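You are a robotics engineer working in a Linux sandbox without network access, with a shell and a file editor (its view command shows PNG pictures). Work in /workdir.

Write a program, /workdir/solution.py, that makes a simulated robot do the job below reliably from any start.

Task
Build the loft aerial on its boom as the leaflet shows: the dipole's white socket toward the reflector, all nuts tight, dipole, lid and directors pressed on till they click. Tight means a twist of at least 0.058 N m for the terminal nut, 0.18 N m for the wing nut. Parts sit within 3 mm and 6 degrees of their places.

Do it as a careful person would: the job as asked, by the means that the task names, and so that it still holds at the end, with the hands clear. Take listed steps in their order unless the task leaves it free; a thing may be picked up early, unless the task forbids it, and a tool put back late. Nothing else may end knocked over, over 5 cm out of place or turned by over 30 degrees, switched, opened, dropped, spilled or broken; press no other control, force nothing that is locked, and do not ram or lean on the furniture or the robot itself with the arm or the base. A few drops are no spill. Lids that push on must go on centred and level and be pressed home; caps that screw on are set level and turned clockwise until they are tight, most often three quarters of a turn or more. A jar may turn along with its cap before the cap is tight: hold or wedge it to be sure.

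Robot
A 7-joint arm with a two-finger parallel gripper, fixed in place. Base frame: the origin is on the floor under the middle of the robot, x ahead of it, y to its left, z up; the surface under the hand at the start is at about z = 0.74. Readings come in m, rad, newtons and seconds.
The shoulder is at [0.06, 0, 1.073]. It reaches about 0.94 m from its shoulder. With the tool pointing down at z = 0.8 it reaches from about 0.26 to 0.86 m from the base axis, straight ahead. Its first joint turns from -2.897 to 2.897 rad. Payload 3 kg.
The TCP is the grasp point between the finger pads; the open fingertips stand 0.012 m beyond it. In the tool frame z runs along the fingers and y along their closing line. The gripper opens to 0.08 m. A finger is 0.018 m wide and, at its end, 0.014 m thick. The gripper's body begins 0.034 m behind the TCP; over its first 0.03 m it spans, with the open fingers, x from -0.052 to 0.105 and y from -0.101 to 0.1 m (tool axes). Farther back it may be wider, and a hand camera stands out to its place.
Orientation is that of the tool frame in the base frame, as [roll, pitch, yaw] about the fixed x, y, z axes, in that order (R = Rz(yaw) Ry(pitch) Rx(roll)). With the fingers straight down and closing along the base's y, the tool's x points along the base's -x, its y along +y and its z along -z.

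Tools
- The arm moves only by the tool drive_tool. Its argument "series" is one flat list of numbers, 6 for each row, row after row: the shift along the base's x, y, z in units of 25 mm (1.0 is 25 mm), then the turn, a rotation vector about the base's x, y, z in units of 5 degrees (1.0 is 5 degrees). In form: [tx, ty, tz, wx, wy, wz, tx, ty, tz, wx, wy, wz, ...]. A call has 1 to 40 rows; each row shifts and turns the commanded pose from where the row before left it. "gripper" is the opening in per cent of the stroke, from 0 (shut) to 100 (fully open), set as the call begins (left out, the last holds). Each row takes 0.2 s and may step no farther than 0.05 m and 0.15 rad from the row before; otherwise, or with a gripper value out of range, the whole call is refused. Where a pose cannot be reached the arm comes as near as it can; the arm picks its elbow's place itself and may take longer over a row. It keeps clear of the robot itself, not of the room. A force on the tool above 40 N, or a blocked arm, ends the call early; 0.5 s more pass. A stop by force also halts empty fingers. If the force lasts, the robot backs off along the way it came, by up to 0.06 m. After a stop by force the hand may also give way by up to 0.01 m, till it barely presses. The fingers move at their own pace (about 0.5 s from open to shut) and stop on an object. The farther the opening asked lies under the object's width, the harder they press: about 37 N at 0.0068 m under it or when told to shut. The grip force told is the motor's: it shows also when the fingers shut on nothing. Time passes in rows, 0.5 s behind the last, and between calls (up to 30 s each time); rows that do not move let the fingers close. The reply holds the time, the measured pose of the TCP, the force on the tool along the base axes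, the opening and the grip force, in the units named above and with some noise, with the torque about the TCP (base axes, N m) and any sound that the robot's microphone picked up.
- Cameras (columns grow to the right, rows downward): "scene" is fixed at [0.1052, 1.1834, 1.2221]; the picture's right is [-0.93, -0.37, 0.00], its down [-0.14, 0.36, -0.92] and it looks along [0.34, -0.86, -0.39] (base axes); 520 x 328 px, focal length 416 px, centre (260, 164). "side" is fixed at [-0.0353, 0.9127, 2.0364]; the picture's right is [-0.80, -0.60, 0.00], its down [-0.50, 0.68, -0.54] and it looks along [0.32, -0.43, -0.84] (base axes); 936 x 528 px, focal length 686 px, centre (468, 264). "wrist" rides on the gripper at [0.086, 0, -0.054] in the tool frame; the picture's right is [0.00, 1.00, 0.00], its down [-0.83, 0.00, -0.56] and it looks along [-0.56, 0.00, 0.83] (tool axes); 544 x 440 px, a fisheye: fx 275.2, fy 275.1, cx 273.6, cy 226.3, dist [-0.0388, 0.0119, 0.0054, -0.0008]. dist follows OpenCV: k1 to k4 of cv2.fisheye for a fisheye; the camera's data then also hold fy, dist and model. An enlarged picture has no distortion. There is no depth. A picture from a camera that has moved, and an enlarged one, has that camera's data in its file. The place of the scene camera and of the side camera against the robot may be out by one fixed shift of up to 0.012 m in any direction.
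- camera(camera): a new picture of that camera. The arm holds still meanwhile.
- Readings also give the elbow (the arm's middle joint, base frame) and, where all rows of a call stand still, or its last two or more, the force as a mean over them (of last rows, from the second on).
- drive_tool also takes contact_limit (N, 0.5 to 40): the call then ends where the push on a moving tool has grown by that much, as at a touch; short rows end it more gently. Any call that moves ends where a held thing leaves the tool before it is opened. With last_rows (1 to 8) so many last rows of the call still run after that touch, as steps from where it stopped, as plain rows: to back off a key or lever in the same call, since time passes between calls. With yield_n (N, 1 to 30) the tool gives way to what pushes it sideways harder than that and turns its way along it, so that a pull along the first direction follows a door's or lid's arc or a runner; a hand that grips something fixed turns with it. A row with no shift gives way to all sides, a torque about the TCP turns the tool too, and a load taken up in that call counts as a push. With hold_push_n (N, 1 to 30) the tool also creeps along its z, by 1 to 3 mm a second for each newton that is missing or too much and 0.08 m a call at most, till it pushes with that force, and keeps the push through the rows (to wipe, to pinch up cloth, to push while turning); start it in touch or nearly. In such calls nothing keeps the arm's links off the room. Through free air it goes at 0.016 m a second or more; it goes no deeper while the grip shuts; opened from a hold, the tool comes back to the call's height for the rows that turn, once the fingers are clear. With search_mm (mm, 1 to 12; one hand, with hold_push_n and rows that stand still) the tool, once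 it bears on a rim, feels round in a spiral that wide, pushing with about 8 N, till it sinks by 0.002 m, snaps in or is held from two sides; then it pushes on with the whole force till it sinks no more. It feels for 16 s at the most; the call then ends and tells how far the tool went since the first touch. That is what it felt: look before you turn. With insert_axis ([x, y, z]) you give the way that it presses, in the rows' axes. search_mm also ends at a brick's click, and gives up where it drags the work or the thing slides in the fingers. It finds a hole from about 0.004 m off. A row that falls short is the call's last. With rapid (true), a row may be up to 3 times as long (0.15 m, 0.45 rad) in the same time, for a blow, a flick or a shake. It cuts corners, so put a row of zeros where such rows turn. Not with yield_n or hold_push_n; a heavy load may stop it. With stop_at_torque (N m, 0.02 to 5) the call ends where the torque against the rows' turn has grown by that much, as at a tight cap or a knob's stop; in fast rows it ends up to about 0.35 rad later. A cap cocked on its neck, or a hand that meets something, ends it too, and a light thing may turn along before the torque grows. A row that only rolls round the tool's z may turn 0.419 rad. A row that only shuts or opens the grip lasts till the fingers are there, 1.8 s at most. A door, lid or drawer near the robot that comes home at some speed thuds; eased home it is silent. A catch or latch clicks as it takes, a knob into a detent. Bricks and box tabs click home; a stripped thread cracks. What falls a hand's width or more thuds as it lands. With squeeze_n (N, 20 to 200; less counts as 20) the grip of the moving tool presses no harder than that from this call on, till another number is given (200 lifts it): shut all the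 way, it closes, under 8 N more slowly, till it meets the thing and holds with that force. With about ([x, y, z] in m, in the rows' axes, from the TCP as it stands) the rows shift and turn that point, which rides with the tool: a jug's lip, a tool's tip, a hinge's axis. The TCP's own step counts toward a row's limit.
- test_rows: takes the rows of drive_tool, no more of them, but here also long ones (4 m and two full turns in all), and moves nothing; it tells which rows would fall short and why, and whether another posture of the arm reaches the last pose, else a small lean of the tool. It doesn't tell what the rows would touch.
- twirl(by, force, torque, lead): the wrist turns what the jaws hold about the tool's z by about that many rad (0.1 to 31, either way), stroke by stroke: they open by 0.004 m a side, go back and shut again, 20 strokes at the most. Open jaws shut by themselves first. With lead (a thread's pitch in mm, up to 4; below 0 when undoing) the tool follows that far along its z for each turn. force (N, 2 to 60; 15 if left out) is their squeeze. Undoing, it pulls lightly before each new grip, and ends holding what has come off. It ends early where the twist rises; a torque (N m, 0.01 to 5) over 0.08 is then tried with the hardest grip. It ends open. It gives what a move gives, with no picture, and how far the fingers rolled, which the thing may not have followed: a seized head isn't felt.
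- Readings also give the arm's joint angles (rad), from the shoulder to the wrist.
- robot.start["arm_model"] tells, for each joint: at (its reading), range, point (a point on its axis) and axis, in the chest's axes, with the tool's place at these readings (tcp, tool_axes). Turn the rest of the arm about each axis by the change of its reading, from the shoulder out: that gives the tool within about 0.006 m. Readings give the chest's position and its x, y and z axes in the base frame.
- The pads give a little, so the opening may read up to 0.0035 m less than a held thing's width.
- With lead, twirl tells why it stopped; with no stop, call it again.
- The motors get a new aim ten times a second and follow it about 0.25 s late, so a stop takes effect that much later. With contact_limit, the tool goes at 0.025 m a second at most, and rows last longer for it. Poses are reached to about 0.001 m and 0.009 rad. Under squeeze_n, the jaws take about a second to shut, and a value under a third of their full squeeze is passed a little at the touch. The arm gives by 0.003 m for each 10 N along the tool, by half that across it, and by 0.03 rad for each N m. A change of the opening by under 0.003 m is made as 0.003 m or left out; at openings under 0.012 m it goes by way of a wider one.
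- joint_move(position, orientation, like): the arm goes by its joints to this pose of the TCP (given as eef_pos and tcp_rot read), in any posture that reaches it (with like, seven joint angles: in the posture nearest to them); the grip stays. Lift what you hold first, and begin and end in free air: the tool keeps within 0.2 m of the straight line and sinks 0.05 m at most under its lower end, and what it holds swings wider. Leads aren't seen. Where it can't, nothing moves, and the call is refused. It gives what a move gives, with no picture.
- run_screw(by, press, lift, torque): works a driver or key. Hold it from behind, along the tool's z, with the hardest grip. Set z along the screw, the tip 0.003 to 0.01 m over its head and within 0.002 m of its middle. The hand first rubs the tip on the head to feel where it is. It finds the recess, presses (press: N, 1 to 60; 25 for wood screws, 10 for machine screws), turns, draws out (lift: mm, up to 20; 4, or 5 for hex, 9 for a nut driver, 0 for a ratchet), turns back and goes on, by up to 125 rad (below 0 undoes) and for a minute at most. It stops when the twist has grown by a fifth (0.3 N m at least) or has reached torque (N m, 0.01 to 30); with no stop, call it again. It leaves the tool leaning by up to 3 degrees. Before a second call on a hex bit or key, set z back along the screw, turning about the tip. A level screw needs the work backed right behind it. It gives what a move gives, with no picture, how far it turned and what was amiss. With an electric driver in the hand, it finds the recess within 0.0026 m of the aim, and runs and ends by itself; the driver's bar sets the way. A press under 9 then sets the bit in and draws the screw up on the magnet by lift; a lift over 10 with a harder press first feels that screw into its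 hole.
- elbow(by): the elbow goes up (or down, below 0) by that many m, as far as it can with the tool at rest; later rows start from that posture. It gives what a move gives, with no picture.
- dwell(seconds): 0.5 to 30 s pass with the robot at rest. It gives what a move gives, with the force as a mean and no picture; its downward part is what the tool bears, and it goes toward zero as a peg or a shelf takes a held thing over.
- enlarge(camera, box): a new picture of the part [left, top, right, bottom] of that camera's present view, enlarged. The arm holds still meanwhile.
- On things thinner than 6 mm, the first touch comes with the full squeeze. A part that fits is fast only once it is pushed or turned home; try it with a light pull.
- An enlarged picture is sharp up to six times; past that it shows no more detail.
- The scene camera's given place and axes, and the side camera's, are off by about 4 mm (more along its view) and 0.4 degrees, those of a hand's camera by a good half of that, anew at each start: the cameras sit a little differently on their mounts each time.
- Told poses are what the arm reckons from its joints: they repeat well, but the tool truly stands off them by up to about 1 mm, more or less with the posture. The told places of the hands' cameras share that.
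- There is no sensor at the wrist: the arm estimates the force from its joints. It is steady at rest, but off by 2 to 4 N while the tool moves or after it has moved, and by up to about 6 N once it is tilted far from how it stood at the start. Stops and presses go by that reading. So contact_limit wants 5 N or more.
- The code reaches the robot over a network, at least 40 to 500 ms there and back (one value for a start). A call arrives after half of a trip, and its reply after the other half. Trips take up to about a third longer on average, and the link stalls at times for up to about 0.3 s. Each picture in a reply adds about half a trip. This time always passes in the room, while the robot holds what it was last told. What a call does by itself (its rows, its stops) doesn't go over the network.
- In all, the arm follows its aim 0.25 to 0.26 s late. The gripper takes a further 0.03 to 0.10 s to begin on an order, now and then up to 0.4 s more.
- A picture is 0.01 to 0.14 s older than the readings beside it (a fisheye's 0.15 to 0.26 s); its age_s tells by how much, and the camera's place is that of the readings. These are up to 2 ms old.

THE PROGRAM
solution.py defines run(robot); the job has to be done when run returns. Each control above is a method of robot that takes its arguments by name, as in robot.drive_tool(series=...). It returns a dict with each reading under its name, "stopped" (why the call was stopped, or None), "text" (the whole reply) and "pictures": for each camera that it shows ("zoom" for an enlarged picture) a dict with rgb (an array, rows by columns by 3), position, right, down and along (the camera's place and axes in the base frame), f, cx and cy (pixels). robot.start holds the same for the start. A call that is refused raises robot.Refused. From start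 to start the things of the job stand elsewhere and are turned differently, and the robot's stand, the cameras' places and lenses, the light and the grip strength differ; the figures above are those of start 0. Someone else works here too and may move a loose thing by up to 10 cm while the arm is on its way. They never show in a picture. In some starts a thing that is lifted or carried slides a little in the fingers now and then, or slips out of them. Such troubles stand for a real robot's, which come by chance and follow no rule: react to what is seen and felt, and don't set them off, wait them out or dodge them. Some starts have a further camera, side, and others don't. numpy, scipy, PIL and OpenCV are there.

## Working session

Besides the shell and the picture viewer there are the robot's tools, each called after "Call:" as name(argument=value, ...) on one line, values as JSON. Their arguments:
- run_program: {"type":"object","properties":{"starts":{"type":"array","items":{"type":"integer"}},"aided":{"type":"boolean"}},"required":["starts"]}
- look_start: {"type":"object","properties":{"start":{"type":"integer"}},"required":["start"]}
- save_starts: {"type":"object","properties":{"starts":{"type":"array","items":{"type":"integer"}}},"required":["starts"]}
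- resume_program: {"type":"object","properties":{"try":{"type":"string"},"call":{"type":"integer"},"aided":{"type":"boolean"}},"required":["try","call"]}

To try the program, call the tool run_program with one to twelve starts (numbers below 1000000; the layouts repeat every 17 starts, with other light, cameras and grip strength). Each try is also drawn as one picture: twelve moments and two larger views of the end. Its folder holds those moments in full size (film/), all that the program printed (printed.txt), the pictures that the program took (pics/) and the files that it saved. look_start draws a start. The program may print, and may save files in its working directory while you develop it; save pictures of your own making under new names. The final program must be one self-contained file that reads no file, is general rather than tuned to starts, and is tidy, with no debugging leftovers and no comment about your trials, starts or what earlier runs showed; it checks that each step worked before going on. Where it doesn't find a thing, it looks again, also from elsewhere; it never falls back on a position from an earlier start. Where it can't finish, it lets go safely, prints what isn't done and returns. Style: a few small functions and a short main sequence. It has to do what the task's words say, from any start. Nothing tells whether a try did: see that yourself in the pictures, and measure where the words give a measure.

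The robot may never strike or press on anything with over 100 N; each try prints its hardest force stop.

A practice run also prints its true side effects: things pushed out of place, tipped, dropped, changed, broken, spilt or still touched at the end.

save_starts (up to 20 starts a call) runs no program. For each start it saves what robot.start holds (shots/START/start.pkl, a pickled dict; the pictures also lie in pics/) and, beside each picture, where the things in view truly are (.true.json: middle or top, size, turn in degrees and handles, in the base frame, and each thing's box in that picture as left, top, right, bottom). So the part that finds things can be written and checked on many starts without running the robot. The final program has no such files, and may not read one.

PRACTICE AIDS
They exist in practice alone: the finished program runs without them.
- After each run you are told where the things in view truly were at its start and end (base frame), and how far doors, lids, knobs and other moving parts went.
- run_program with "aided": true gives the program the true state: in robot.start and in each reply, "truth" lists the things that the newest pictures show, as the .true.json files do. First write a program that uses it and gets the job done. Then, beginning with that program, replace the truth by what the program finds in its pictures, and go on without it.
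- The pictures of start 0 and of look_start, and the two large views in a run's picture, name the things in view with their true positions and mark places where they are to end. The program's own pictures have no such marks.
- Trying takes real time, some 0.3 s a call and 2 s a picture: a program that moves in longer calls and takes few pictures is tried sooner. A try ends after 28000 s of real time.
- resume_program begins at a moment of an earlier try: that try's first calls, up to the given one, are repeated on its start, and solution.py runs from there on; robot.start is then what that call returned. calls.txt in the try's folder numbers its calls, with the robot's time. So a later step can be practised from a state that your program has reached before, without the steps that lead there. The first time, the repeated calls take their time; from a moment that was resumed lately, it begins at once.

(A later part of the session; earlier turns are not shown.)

Call:
run_program(starts=[0], aided=true)

```text
start 0: the program ran to its end; ended at 5 s after 8 calls; force stops 0; side effects: none; picture: runs/002_start0/film.png
truly, at the start (base frame, m): matching board middle [0.544, 0.032, 0.747], turned -45.0 degrees; reflector screen middle [0.462, 0.713, 0.785], turned -107.0 degrees; long director middle [0.391, -0.052, 0.75], turned -16.0 degrees; long director middle [0.733, 0.018, 0.75], turned -90.0 degrees; medium director middle [0.249, -0.042, 0.75], turned 173.0 degrees; medium director middle [0.459, -0.124, 0.754], turned 1.0 degrees; short director middle [0.302, -0.142, 0.754], turned -3.0 degrees; short director middle [0.607, -0.085, 0.754], turned -7.0 degrees; short director middle [0.317, 0.117, 0.75], turned 36.0 degrees; folded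 dipole middle [0.399, 0.481, 0.758], turned -28.0 degrees; terminal nut middle [0.5, 0.134, 0.747], turned 5.0 degrees; terminal nut middle [0.459, 0.262, 0.747], turned 123.0 degrees; junction lid middle [0.312, 0.272, 0.755], turned -29.0 degrees; wing nut middle [0.534, 0.407, 0.747], turned -113.0 degrees
truly, at the end (base frame, m): matching board middle [0.544, 0.032, 0.747], turned -45.0 degrees; reflector screen middle [0.462, 0.713, 0.785], turned -107.0 degrees; long director middle [0.391, -0.052, 0.75], turned -16.0 degrees; long director middle [0.733, 0.018, 0.75], turned -90.0 degrees; medium director middle [0.249, -0.042, 0.75], turned 173.0 degrees; medium director middle [0.459, -0.124, 0.754], turned 1.0 degrees; short director middle [0.302, -0.142, 0.754], turned -3.0 degrees; short director middle [0.607, -0.085, 0.754], turned -7.0 degrees; short director middle [0.317, 0.117, 0.75], turned 36.0 degrees; folded dipole middle [0.399, 0.481, 0.758], turned -28.0 degrees; terminal nut middle [0.5, 0.134, 0.747], turned 5.0 degrees; terminal nut middle [0.459, 0.262, 0.747], turned 123.0 degrees; junction lid middle [0.312, 0.272, 0.755], turned -29.0 degrees; wing nut middle [0.534, 0.407, 0.747], turned -113.0 degrees; aerial leaflet middle [0.687, 0.34, 0.873], turned -95.0 degrees
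, 'yaw': -113.0, 'tilt': 90, 'foot_top_z': [0.74, 0.754]}, {'name': 'aerial leaflet', 'centre': [0.687, 0.34, 0.873], 'size': [0.42, 0.193, 0.265], 'yaw': -95.0, 'tilt': 0, 'foot_top_z': [0.74, 1.005]}]} []
time: 3.0
eef_pos: [0.5004, 0.2697, 1.029]
tcp_rot: [-3.14, 0.264, -3.14]
contact_force: [-0.2, -1.8, 0.3]
wrist_torque: [-0.01, -0.09, -0.01]
gripper_width: 0.08
grip_force: 0.1
joint angles: [0.159, -0.147, 0.414, 2.41, -0.14, 0.649, 0.675]
elbow: [0.083, 0.037, 1.3972]
joints allow a turn about the tool's z of: [1.396, -4.363]
chest position: [-0.0001, -0.0001, 1.073]
chest axes: [[1.0, 0.0001, 0.0], [-0.0001, 1.0, 0.0], [0.0, 0.0, 1.0]]
taken
1.09 times; it has an f, cx and cy of its own
{'position': array([0.403 , 0.2696, 1.0594]), 'right': array([-0.0018,  1.    , -0.001 ]), 'down': array([0.6514, 0.0019, 0.7588]), 'along': array([ 7.588e-01,  7.000e-04, -6.514e-01]), 'f': 300.2, 'cx': 268.6, 'cy': 321.7, 'age_s': 0.254, 'rgb': (544, 544, 3)}
2.14 times; it has an f, cx and cy of its own
{'position': array([0.403 , 0.2695, 1.0594]), 'right': array([-0.0017,  1.    , -0.001 ]), 'down': array([0.6514, 0.0018, 0.7588]), 'along': array([ 7.588e-01,  7.000e-04, -6.514e-01]), 'f': 589.7, 'cx': 527.9, 'cy': 553.2, 'age_s': 0.251, 'rgb': (544, 544, 3)}
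2.12 times; it has an f, cx and cy of its own
{'position': array([0.403 , 0.2694, 1.0594]), 'right': array([-0.0017,  1.    , -0.001 ]), 'down': array([0.6513, 0.0018, 0.7589]), 'along': array([ 7.589e-01,  6.000e-04, -6.513e-01]), 'f': 583.9, 'cx': 8.6, 'cy': 552.3, 'age_s': 0.259, 'rgb': (544, 544, 3)}
2.38 times; it has an f, cx and cy of its own
{'position': array([0.403 , 0.2694, 1.0594]), 'right': array([-0.0017,  1.    , -0.0011]), 'down': array([0.6513, 0.0019, 0.7589]), 'along': array([ 7.589e-01,  6.000e-04, -6.513e-01]), 'f': 654.1, 'cx': 527.7, 'cy': 150.2, 'age_s': 0.257, 'rgb': (544, 544, 3)}
2.35 times; it has an f, cx and cy of its own
{'position': array([0.403 , 0.2694, 1.0594]), 'right': array([-0.0017,  1.    , -0.0011]), 'down': array([0.6513, 0.0019, 0.7589]), 'along': array([ 7.589e-01,  6.000e-04, -6.513e-01]), 'f': 647.7, 'cx': 8.9, 'cy': 150.6, 'age_s': 0.254, 'rgb': (544, 544, 3)}
2.20 times; it has an f, cx and cy of its own
{'position': array([-0.0353,  0.9127,  2.0364]), 'right': array([-0.8021, -0.5972,  0.    ]), 'down': array([-0.5031,  0.6757, -0.5387]), 'along': array([ 0.3217, -0.4321, -0.8425]), 'f': 1509.8, 'cx': 727.6, 'cy': 404.8, 'age_s': 0.021, 'rgb': (528, 936, 3)}
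```

```bash
cd /workdir; ls -R runs/002_start0; head -c 1500 runs/002_start0/printed.txt; cat runs/002_start0/calls.txt
```

```text
runs/002_start0:
calls.txt
film
film.png
pics
printed.txt
solution.py

runs/002_start0/film:
00_0s.png
01_0s.png
02_0s.png
03_0s.png
04_0s.png
05_0s.png
06_5s.png
07_5s.png
08_5s.png
09_5s.png
10_5s.png
11_5s.png

runs/002_start0/pics:
000_scene.json
000_scene.png
000_side.json
000_side.png
000_wrist.json
000_wrist.png
002_wrist.json
002_wrist.png
003_zoom.json
003_zoom.png
004_zoom.json
004_zoom.png
005_zoom.json
005_zoom.png
006_zoom.json
006_zoom.png
007_zoom.json
007_zoom.png
008_zoom.json
008_zoom.png
['Refused', 'start']
{'stopped': None, 'time': 3.0, 'eef_pos': [0.5004, 0.2697, 1.029], 'tcp_rot': [-3.14, 0.264, -3.14], 'contact_force': [-0.2, -1.8, 0.3], 'wrist_torque': [-0.01, -0.09, -0.01], 'gripper_width': 0.08, 'grip_force': 0.1, 'joint angles': [0.159, -0.147, 0.414, 2.41, -0.14, 0.649, 0.675], 'elbow': [0.083, 0.037, 1.3972], "joints allow a turn about the tool's z of": [1.396, -4.363], 'chest position': [-0.0001, -0.0001, 1.073], 'chest axes': [[1.0, 0.0001, 0.0], [-0.0001, 1.0, 0.0], [0.0, 0.0, 1.0]], 'truth': [{'name': 'matching board', 'centre': [0.544, 0.032, 0.747], 'size': [0.032, 0.056, 0.014], 'yaw': -45.0, 'tilt': 0, 'foot_top_z': [0.74, 0.754]}, {'name': 'reflector screen', 'centre': [0.462, 0.713, 0.785], 'size': [0.062, 0.24, 0.09], 'yaw': -107.0, 'tilt': 0, 'foot_top_z': [0.74, 0.83]}, {'name': 'long director', 'centre': [0.391, -0.052, 0.75], 'size': [0.02, 0.17, 0.029], 'yaw': -16.0, 'tilt': 90, 'foot_top_z': [0.74, 0.76]}, {'name': 'long director', 'centre': [0.733, 0.018, 0.75], 'size': [0.02, 0.17, 0.029], 'yaw': -90.0, 'tilt': 90, 'foot_top_z': [0.74, 0.76]}, {'name': 'medium director', 'centre': [0.249, -0.042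, 0.75], 'size': [0.02, 0.15, 0.029], 'yaw': 173.0, 'tilt': 90, 'foot_top_z': [0.74, 0.76]}, {'name': 'medium director', 'centre': [0.459, -0.124, 0.754], 'size': [0.02, 0.15, 0.029], 'yaw': 1.0, 'tilt': 0, 'foot_top_z': [0.74, 0.769]}, {'name': 'short director', 'centre': [0.302, -0.142, 0.754], 'size': [0.02, 0.13, 0.029], 'yaw': -3.0, '1 3.0 s drive_tool
2 3.1 s camera
3 3.4 s enlarge
4 3.6 s enlarge
5 3.8 s enlarge
6 4.0 s enlarge
7 4.3 s enlarge
8 4.5 s enlarge
```

View /workdir/runs/002_start0/film.png

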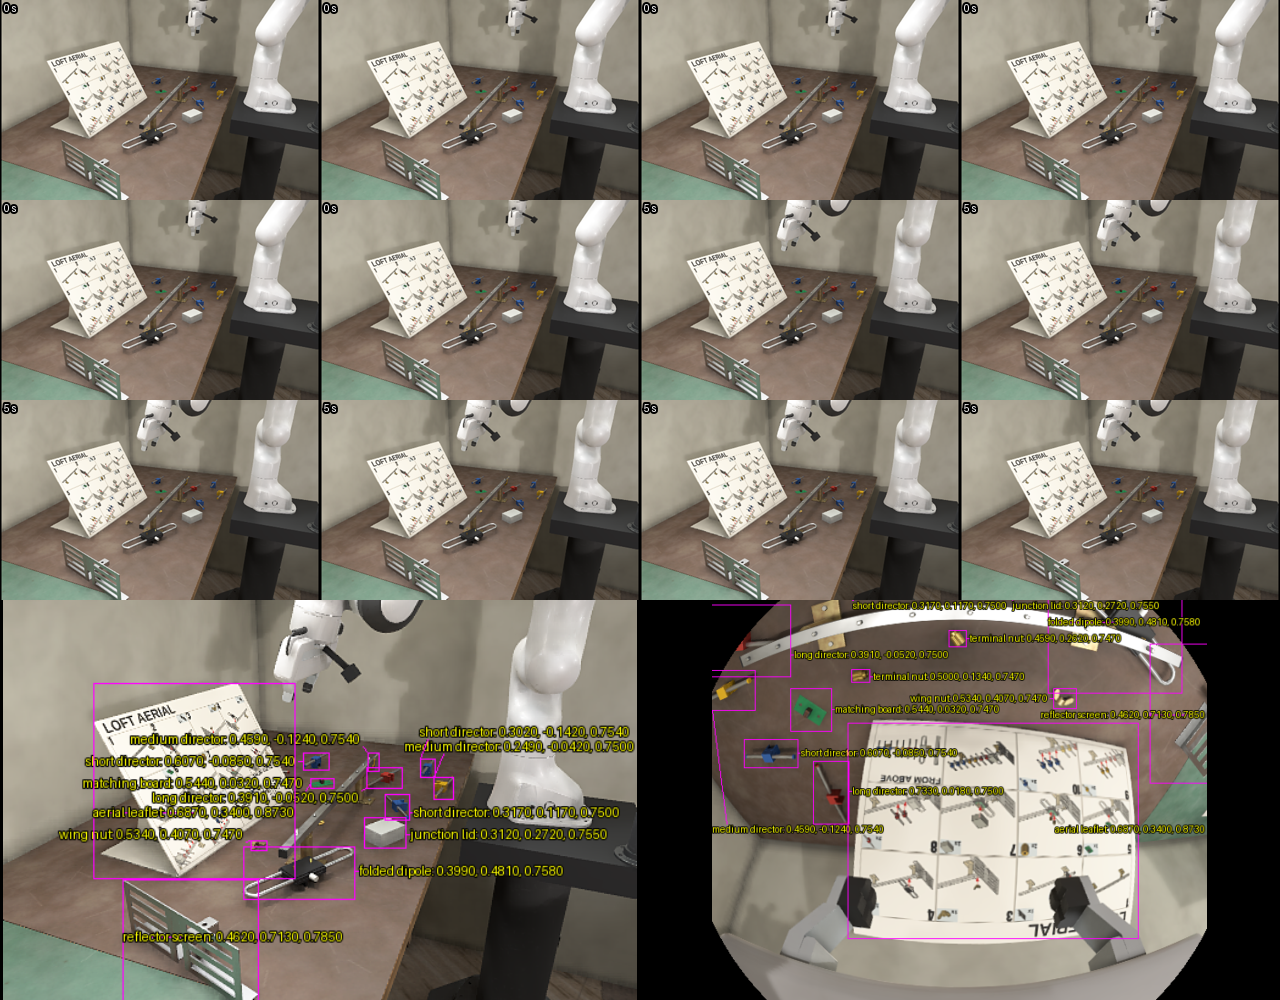

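```bash
cd /workdir; cat > solution.py <<'EOF'
import numpy as np, time
from scipy.spatial.transform import Rotation as Rot

def run(robot):
    st={'r':robot.start}
    def pose():
        r=st['r']; return np.array(r['eef_pos']), Rot.from_euler('xyz',r['tcp_rot'])
    def go(p,R):
        p0,R0=pose()
        d=np.array(p)-p0; w=(R*R0.inv()).as_rotvec()
        n=int(max(1,np.ceil(np.linalg.norm(d)/0.04),np.ceil(np.linalg.norm(w)/0.13)))
        row=list(d/n/0.025)+list(np.degrees(w)/n/5)
        st['r']=robot.drive_tool(series=row*n)
    def down(yaw,tilt=0):
        return Rot.from_euler('z',yaw,degrees=True)*Rot.from_euler('y',-tilt,degrees=True)*Rot.from_euler('y',180,degrees=True)
    go([0.5,0.33,1.06],down(-5,25))
    r=robot.camera(camera='wrist'); 
    for y in (110,180,250):
        for x in (130,200,270,340):
            r=robot.enlarge(camera='wrist',box=[x-10,y-10,x+85,y+85])
EOF
```

```text
(no output)
```

Call:
run_program(starts=[0], aided=true)

```text
start 0: the program ran to its end; ended at 7 s after 14 calls; force stops 0; side effects: none; picture: runs/003_start0/film.png
truly, at the start (base frame, m): matching board middle [0.544, 0.032, 0.747], turned -45.0 degrees; reflector screen middle [0.462, 0.713, 0.785], turned -107.0 degrees; long director middle [0.391, -0.052, 0.75], turned -16.0 degrees; long director middle [0.733, 0.018, 0.75], turned -90.0 degrees; medium director middle [0.249, -0.042, 0.75], turned 173.0 degrees; medium director middle [0.459, -0.124, 0.754], turned 1.0 degrees; short director middle [0.302, -0.142, 0.754], turned -3.0 degrees; short director middle [0.607, -0.085, 0.754], turned -7.0 degrees; short director middle [0.317, 0.117, 0.75], turned 36.0 degrees; folded dipole middle [0.399, 0.481, 0.758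], turned -28.0 degrees; terminal nut middle [0.5, 0.134, 0.747], turned 5.0 degrees; terminal nut middle [0.459, 0.262, 0.747], turned 123.0 degrees; junction lid middle [0.312, 0.272, 0.755], turned -29.0 degrees; wing nut middle [0.534, 0.407, 0.747], turned -113.0 degrees
truly, at the end (base frame, m): matching board middle [0.544, 0.032, 0.747], turned -45.0 degrees; reflector screen middle [0.462, 0.713, 0.785], turned -107.0 degrees; long director middle [0.391, -0.052, 0.75], turned -16.0 degrees; long director middle [0.733, 0.018, 0.75], turned -90.0 degrees; medium director middle [0.249, -0.042, 0.75], turned 173.0 degrees; medium director middle [0.459, -0.124, 0.754], turned 1.0 degrees; short director middle [0.302, -0.142, 0.754], turned -3.0 degrees; short director middle [0.607, -0.085, 0.754], turned -7.0 degrees; short director middle [0.317, 0.117, 0.75], turned 36.0 degrees; folded dipole middle [0.399, 0.481, 0.758], turned -28.0 degrees; terminal nut middle [0.5, 0.134, 0.747], turned 5.0 degrees; terminal nut middle [0.459, 0.262, 0.747], turned 123.0 degrees; junction lid middle [0.312, 0.272, 0.755], turned -29.0 degrees; wing nut middle [0.534, 0.407, 0.747], turned -113.0 degrees; aerial leaflet middle [0.687, 0.34, 0.873], turned -95.0 degrees
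```

```bash
cd /workdir; python3 -c "
import cv2, numpy as np, glob
f=sorted(glob.glob('runs/003_start0/pics/*zoom.png'))
ims=[cv2.rotate(cv2.imread(x),cv2.ROTATE_180) for x in f][::-1]
print([i.shape for i in ims])
cv2.imwrite('tmp/leaf.png',np.vstack([np.hstack(ims[j:j+4]) for j in (0,4,8)]))
"
```

```text
[(544, 544, 3), (544, 544, 3), (544, 544, 3), (544, 544, 3), (544, 544, 3), (544, 544, 3), (544, 544, 3), (544, 544, 3), (544, 544, 3), (544, 544, 3), (544, 544, 3), (544, 544, 3)]
```

View /workdir/tmp/leaf.png

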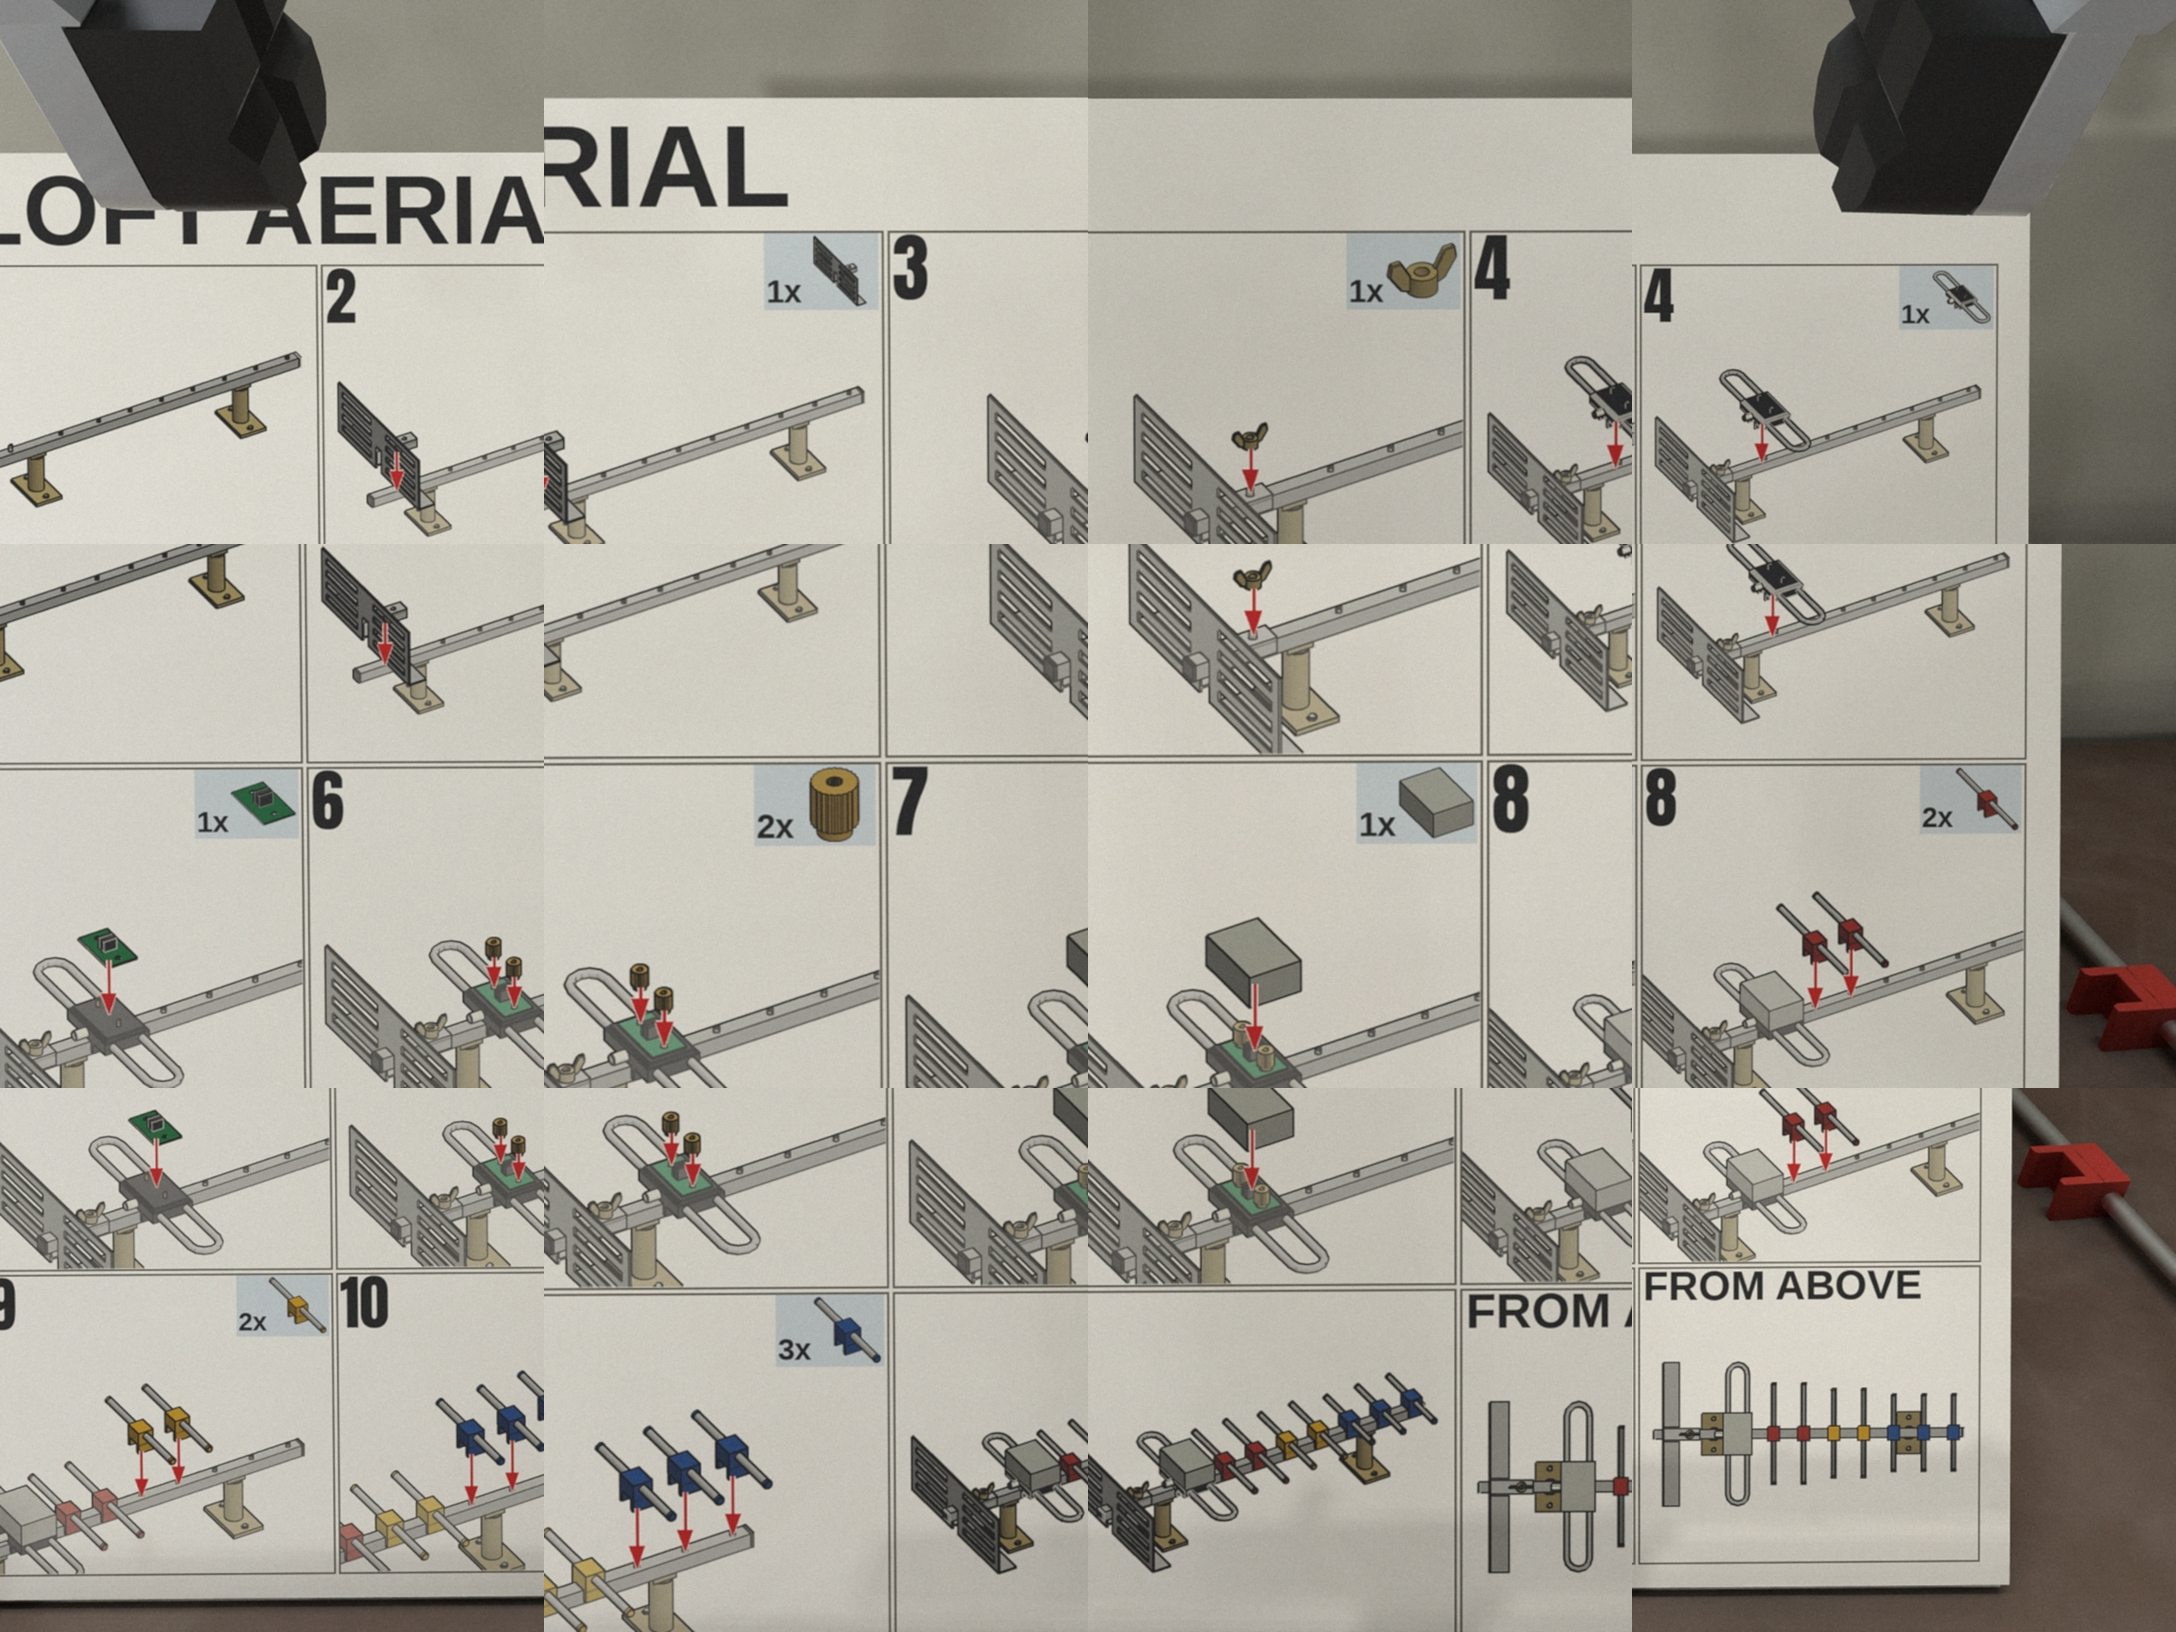

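```bash
cd /workdir; mkdir -p dev; cat > dev/base.py <<'EOF'
import numpy as np, time, pickle, cv2
from scipy.spatial.transform import Rotation as Rot

def down(yaw,tilt=0):
    return Rot.from_euler('z',yaw,degrees=True)*Rot.from_euler('y',-tilt,degrees=True)*Rot.from_euler('y',180,degrees=True)
CAM=np.array([0.086,0,-0.054]); CAMA=np.array([-0.5624,0,0.8269])
class Dev:
    def __init__(s,robot):
        s.robot=robot; s.r=robot.start; s.shots=[]
        s.p,s.R=s.pose()
        s.w=robot.start.get('pictures',{}).get('wrist') or dict(f=275.2,fy=275.1,cx=273.6,cy=226.3,dist=[-0.0388,0.0119,0.0054,-0.0008])
    def pose(s):
        return np.array(s.r['eef_pos']), Rot.from_euler('xyz',s.r['tcp_rot'])
    def show(s,tag=''):
        r=s.r; print(tag,r['time'],r['eef_pos'],np.round(np.degrees(r['tcp_rot']),1),'F',r['contact_force'],'T',r['wrist_torque'],'w',r['gripper_width'],r['grip_force'],'STOP',r['stopped'],[l for l in r['text'].split('\n') if l.split(':')[0] not in ('time','eef_pos','tcp_rot','contact_force','wrist_torque','gripper_width','grip_force','joint angles','elbow','chest position','chest axes',"joints allow a turn about the tool's z of")])
    def go(s,p,R=None,step=0.04,wstep=0.13,hold=0,**kw):
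        p0,R0=s.pose()
        if R is None: R=R0
        d=np.array(p)-p0; w=(R*R0.inv()).as_rotvec()
        n=int(min(40-hold,max(1,np.ceil(np.linalg.norm(d)/step),np.ceil(np.linalg.norm(w)/wstep))))
        row=[float(x) for x in list(d/n/0.025)+list(np.degrees(w)/n/5)]
        s.r=s.robot.drive_tool(series=row*n+[0]*6*hold,**kw)
        return s.r
    def grip(s,g,n=3,**kw):
        s.r=s.robot.drive_tool(series=[0]*6*n,gripper=g,**kw); return s.r
    def pix(s,P):
        p,R=s.pose(); q=R.inv().apply(np.array(P)-p)-CAM
        x=q[1]; y=q@np.array([-0.8269,0,-0.5624]); z=q@CAMA
        r=np.hypot(x,y)+1e-12; t=np.arctan2(r,z); k=s.w['dist']
        td=t*(1+k[0]*t**2+k[1]*t**4+k[2]*t**6+k[3]*t**8)
        return s.w['cx']+s.w['f']*td*x/r, s.w['cy']+s.w['f']*td*y/r, np.linalg.norm(q)
    def zoom(s,P,size,tag=''):
        u,v,d=s.pix(P); h=max(40,size/2/d*275)
        box=[int(max(0,u-h)),int(max(0,v-h)),int(min(544,u+h)),int(min(440,v+h))]
        r=s.robot.enlarge(camera='wrist',box=box)
        s.shots.append(dict(tag=tag,pic=r['pictures']['zoom'],pos=r.get('eef_pos',s.r['eef_pos']),rot=r.get('tcp_rot',s.r['tcp_rot']),truth=r.get('truth')))
        return r['pictures']['zoom']
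    def ext(s,cam,P,size,tag=''):
        c=s.cams[cam]; q=np.array(P)-c['position']; z=q@c['along']
        u=c['cx']+c['f']*(q@c['right'])/z; v=c['cy']+c['f']*(q@c['down'])/z; h=size/2/z*c['f']
        H,W=c['rgb'].shape[:2]
        r=s.robot.enlarge(camera=cam,box=[int(max(0,u-h*W/H)),int(max(0,v-h)),int(min(W,u+h*W/H)),int(min(H,v+h))])
        s.shots.append(dict(tag=tag,pic=r['pictures']['zoom'],pos=s.r['eef_pos'],rot=s.r['tcp_rot']))
    def aim(s,P,dist,yaw,tilt):
        R=down(yaw,tilt); return np.array(P)-R.apply(CAM+CAMA*dist),R
    def save(s):
        pickle.dump(s.shots,open('shots.pkl','wb'))
EOF
cat > dev/e1.py <<'EOF'
def run(robot):
    d=Dev(robot); d.cams=robot.start['pictures']
    def view(P,size,views,tag,dist=0.2):
        for yaw,tilt in views:
            p,R=d.aim(P,dist,yaw,tilt)
            if p[2]<0.87: p,R=d.aim(P,dist+(0.87-p[2])*1.2,yaw,tilt)
            d.go(p,R); d.show(tag); d.zoom(P,size,tag)
    # hand from the side
    d.go([0.35,0.45,1.05],down(20,0)); d.ext('scene',[0.35,0.45,1.12],0.25,'hand')
    d.go([0.35,0.45,1.05],down(-70,0)); d.ext('scene',[0.35,0.45,1.12],0.25,'hand')
    d.go([0.35,0.45,1.05],down(0,0))
    view([0.399,0.481,0.758],0.11,[(0,-34),(60,0),(-60,10)],'dipole')
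    view([0.44,0.47,0.81],0.14,[(0,-34),(0,10)],'boomend')
    view([0.462,0.713,0.785],0.14,[(0,-34),(70,0),(20,10)],'refl',0.26)
    d.go([0.4,0.5,1.05],down(0,0))
    view([0.534,0.407,0.747],0.05,[(0,-34),(-60,0),(60,0)],'wing')
    view([0.312,0.272,0.755],0.1,[(0,-34),(60,0)],'lid')
    view([0.5,0.134,0.747],0.05,[(0,-34),(60,0),(-60,0)],'nut')
    view([0.544,0.032,0.747],0.07,[(0,-34),(45,0),(-45,0)],'board')
    view([0.391,-0.052,0.75],0.06,[(0,-34),(-16,10),(60,0)],'dir')
    view([0.459,-0.124,0.754],0.06,[(0,-34),(0,15),(-80,10)],'dirup')
    d.save()
EOF
cat dev/base.py dev/e1.py > solution.py
cat > dev/mont.py <<'EOF'
import sys,pickle,cv2,numpy as np
def mont(ims,cols,size=None,out='tmp/m.png',tags=None):
    size=size or 544
    res=[]
    for i,im in enumerate(ims):
        h,w=im.shape[:2]; k=size/max(h,w)
        im=cv2.resize(im,(int(w*k),int(h*k)),interpolation=cv2.INTER_AREA)
        c=np.zeros((size,size,3),np.uint8); c[:im.shape[0],:im.shape[1]]=im
        if tags: cv2.putText(c,str(tags[i]),(4,16),0,0.5,(255,255,0),1)
        res.append(c)
    while len(res)%cols: res.append(res[0]*0)
    cv2.imwrite('/workdir/'+out,np.vstack([np.hstack(res[j:j+cols]) for j in range(0,len(res),cols)])[...,::-1])
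if __name__=='__main__':
    S=pickle.load(open(sys.argv[1]+'/shots.pkl','rb'))
    idx=eval(sys.argv[2]) if len(sys.argv)>2 else range(len(S))
    cols=int(sys.argv[3]) if len(sys.argv)>3 else 3
    size=int(sys.argv[4]) if len(sys.argv)>4 else 544
    mont([S[i]['pic']['rgb'] for i in idx],cols,size,tags=[f"{i} {S[i]['tag']}" for i in idx])
EOF
```

```text
(no output)
```

Call:
run_program(starts=[0], aided=true)

```text
start 0: the program ran to its end; ended at 90 s after 56 calls; force stops 0; side effects: none; picture: runs/004_start0/film.png
truly, at the start (base frame, m): matching board middle [0.544, 0.032, 0.747], turned -45.0 degrees; reflector screen middle [0.462, 0.713, 0.785], turned -107.0 degrees; long director middle [0.391, -0.052, 0.75], turned -16.0 degrees; long director middle [0.733, 0.018, 0.75], turned -90.0 degrees; medium director middle [0.249, -0.042, 0.75], turned 173.0 degrees; medium director middle [0.459, -0.124, 0.754], turned 1.0 degrees; short director middle [0.302, -0.142, 0.754], turned -3.0 degrees; short director middle [0.607, -0.085, 0.754], turned -7.0 degrees; short director middle [0.317, 0.117, 0.75], turned 36.0 degrees; folded dipole middle [0.399, 0.481, 0.758], turned -28.0 degrees; terminal nut middle [0.5, 0.134, 0.747], turned 5.0 degrees; terminal nut middle [0.459, 0.262, 0.747], turned 123.0 degrees; junction lid middle [0.312, 0.272, 0.755], turned -29.0 degrees; wing nut middle [0.534, 0.407, 0.747], turned -113.0 degrees
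truly, at the end (base frame, m): matching board middle [0.544, 0.032, 0.747], turned -45.0 degrees; reflector screen middle [0.462, 0.713, 0.785], turned -107.0 degrees; long director middle [0.391, -0.052, 0.75], turned -16.0 degrees; long director middle [0.733, 0.018, 0.75], turned -90.0 degrees; medium director middle [0.249, -0.042, 0.75], turned 173.0 degrees; medium director middle [0.459, -0.124, 0.754], turned 1.0 degrees; short director middle [0.302, -0.142, 0.754], turned -3.0 degrees; short director middle [0.607, -0.085, 0.754], turned -7.0 degrees; short director middle [0.317, 0.117, 0.75], turned 36.0 degrees; folded dipole middle [0.399, 0.481, 0.758], turned -28.0 degrees; terminal nut middle [0.5, 0.134, 0.747], turned 5.0 degrees; terminal nut middle [0.459, 0.262, 0.747], turned 123.0 degrees; junction lid middle [0.312, 0.272, 0.755], turned -29.0 degrees; wing nut middle [0.534, 0.407, 0.747], turned -113.0 degrees
 0.5] T [0.06, -0.15, -0.19] w 0.08 0.1 STOP None []
refl 34.4 [0.3805, 0.6833, 0.9329] [-179.9   10.2 -160.5] F [0.1, -1.0, 0.9] T [0.02, -0.12, -0.12] w 0.08 0.0 STOP None []
wing 38.8 [0.5745, 0.4067, 0.8734] [-179.9  -34.   179.8] F [-2.3, -0.8, -0.4] T [0.11, 0.04, -0.11] w 0.08 0.1 STOP None []
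wing 42.4 [0.5167, 0.436, 0.8702] [ 1.798e+02 -1.000e-01  1.201e+02] F [-0.5, 0.1, 0.6] T [-0.09, 0.07, -0.07] w 0.08 0.1 STOP None []
wing 46.8 [0.5166, 0.3775, 0.8708] [-179.9    0.3 -119.8] F [-0.5, 0.5, 0.1] T [-0.26, 0.04, -0.08] w 0.08 0.1 STOP None []
lid 49.6 [0.3523, 0.2725, 0.8716] [-179.6  -34.1  179.5] F [-3.2, -0.4, -0.2] T [0.19, -0.14, -0.22] w 0.08 0.0 STOP None []
lid 52.5 [0.2976, 0.2463, 0.8695] [-1.799e+02  1.000e-01 -1.198e+02] F [-1.0, -1.5, 1.3] T [0.16, -0.01, -0.12] w 0.08 0.0 STOP None []
nut 55.4 [0.5414, 0.1346, 0.8741] [180.  -34.  179.9] F [-2.4, -0.5, -0.8] T [0.06, -0.09, -0.25] w 0.08 0.0 STOP None []
nut 58.3 [0.4815, 0.104, 0.8701] [-1.799e+02  1.000e-01 -1.196e+02] F [-1.3, -1.1, 0.9] T [0.17, -0.19, -0.01] w 0.08 0.0 STOP None []
nut 62.6 [0.4829, 0.1639, 0.8691] [-1.800e+02 -1.000e-01  1.197e+02] F [-0.8, -0.7, 1.3] T [-0.14, -0.14, -0.02] w 0.08 0.0 STOP None []
board 65.7 [0.5838, 0.0314, 0.874] [ 179.5  -34.1 -179.8] F [-3.1, 0.4, 0.8] T [-0.07, -0.1, -0.15] w 0.08 0.0 STOP None []
board 68.2 [0.5202, 0.0075, 0.8702] [-1.797e+02  1.000e-01 -1.350e+02] F [-1.6, -0.5, -0.2] T [0.01, -0.01, -0.07] w 0.08 0.0 STOP None []
board 71.7 [0.5211, 0.0572, 0.87] [ 1.798e+02 -1.000e-01  1.348e+02] F [-0.4, 0.0, 0.7] T [-0.16, -0.02, -0.06] w 0.08 0.1 STOP None []
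dir 74.4 [0.4309, -0.0519, 0.8722] [-180.  -34.  180.] F [-2.0, 0.1, 0.3] T [0.15, 0.03, -0.11] w 0.08 0.0 STOP None []
dir 78.2 [0.3411, -0.0361, 0.8677] [-179.5    7.4  165.1] F [-1.5, -0.3, 1.1] T [0.0, -0.18, -0.17] w 0.08 0.2 STOP None ['out of reach, approached as far as the arm can: row 7 (row 7: joint 4 at its end (1 is at the shoulder); short by 0.006 m and 0.052 rad)']
dir 81.3 [0.3753, -0.0806, 0.8697] [ 180.    -0.2 -119.8] F [-1.4, -1.2, -0.2] T [0.05, 0.08, -0.03] w 0.08 0.1 STOP None []
dirup 84.3 [0.4993, -0.1231, 0.8722] [-179.7  -34.3  179.4] F [-2.0, 0.5, -1.2] T [-0.07, 0.09, -0.23] w 0.08 0.1 STOP None []
dirup 86.5 [0.3906, -0.1246, 0.8661] [-179.7   15.5 -179.5] F [-0.9, -0.8, 1.1] T [0.05, -0.21, -0.07] w 0.08 0.1 STOP None []
dirup 89.7 [0.45, -0.0707, 0.8691] [179.9   9.8  99.7] F [-1.8, -0.7, -1.4] T [-0.14, -0.16, -0.12] w 0.08 0.1 STOP None []
```

```bash
cd /workdir; ls runs/004_start0; python3 dev/mont.py runs/004_start0 "[0,1]" 2 936; cp tmp/m.png tmp/m1.png; python3 dev/mont.py runs/004_start0 "range(2,11)" 3
```

```text
calls.txt
film
film.png
pics
printed.txt
shots.pkl
solution.py
```

View /workdir/tmp/m1.png

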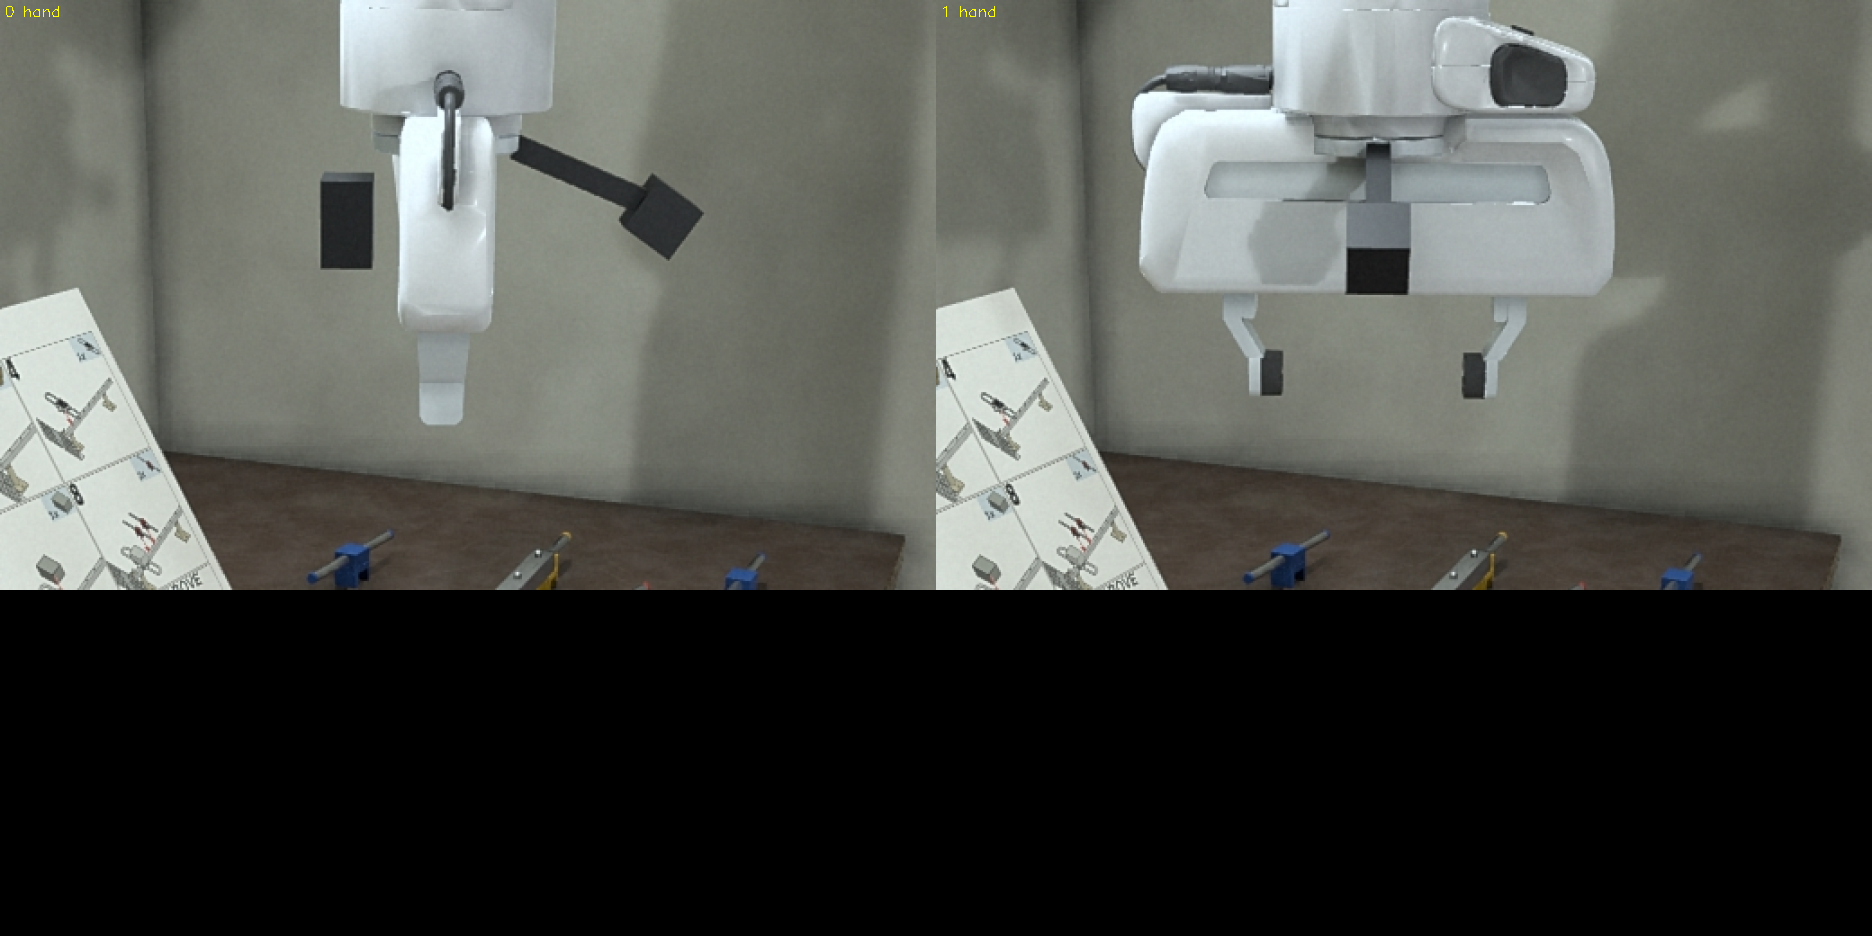

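View /workdir/tmp/m.png

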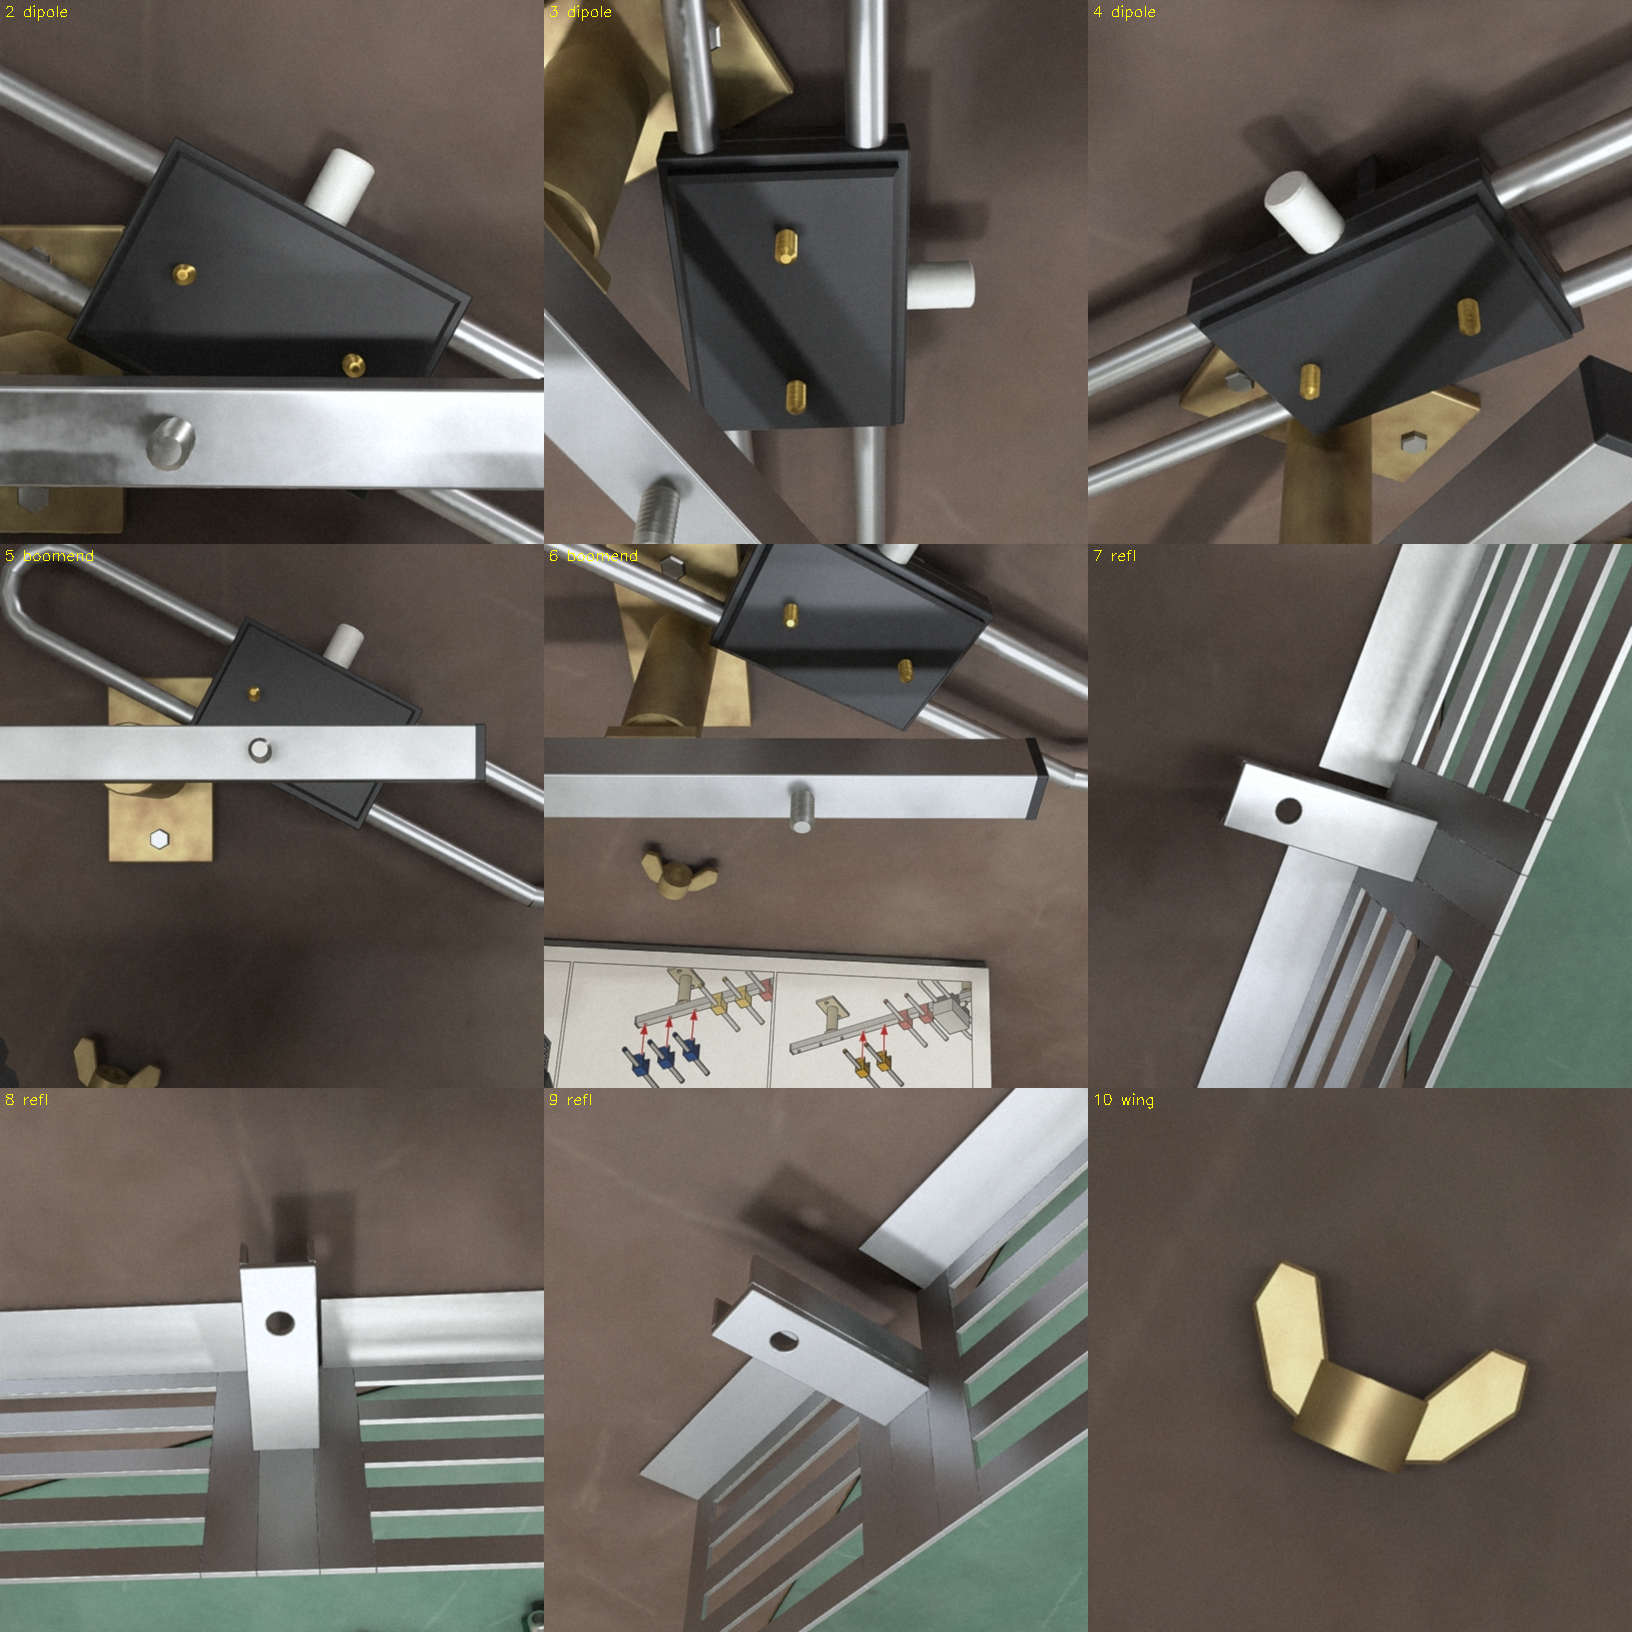

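```bash
cd /workdir; python3 dev/mont.py runs/004_start0 "range(11,27)" 4 480
```

```text
(no output)
```

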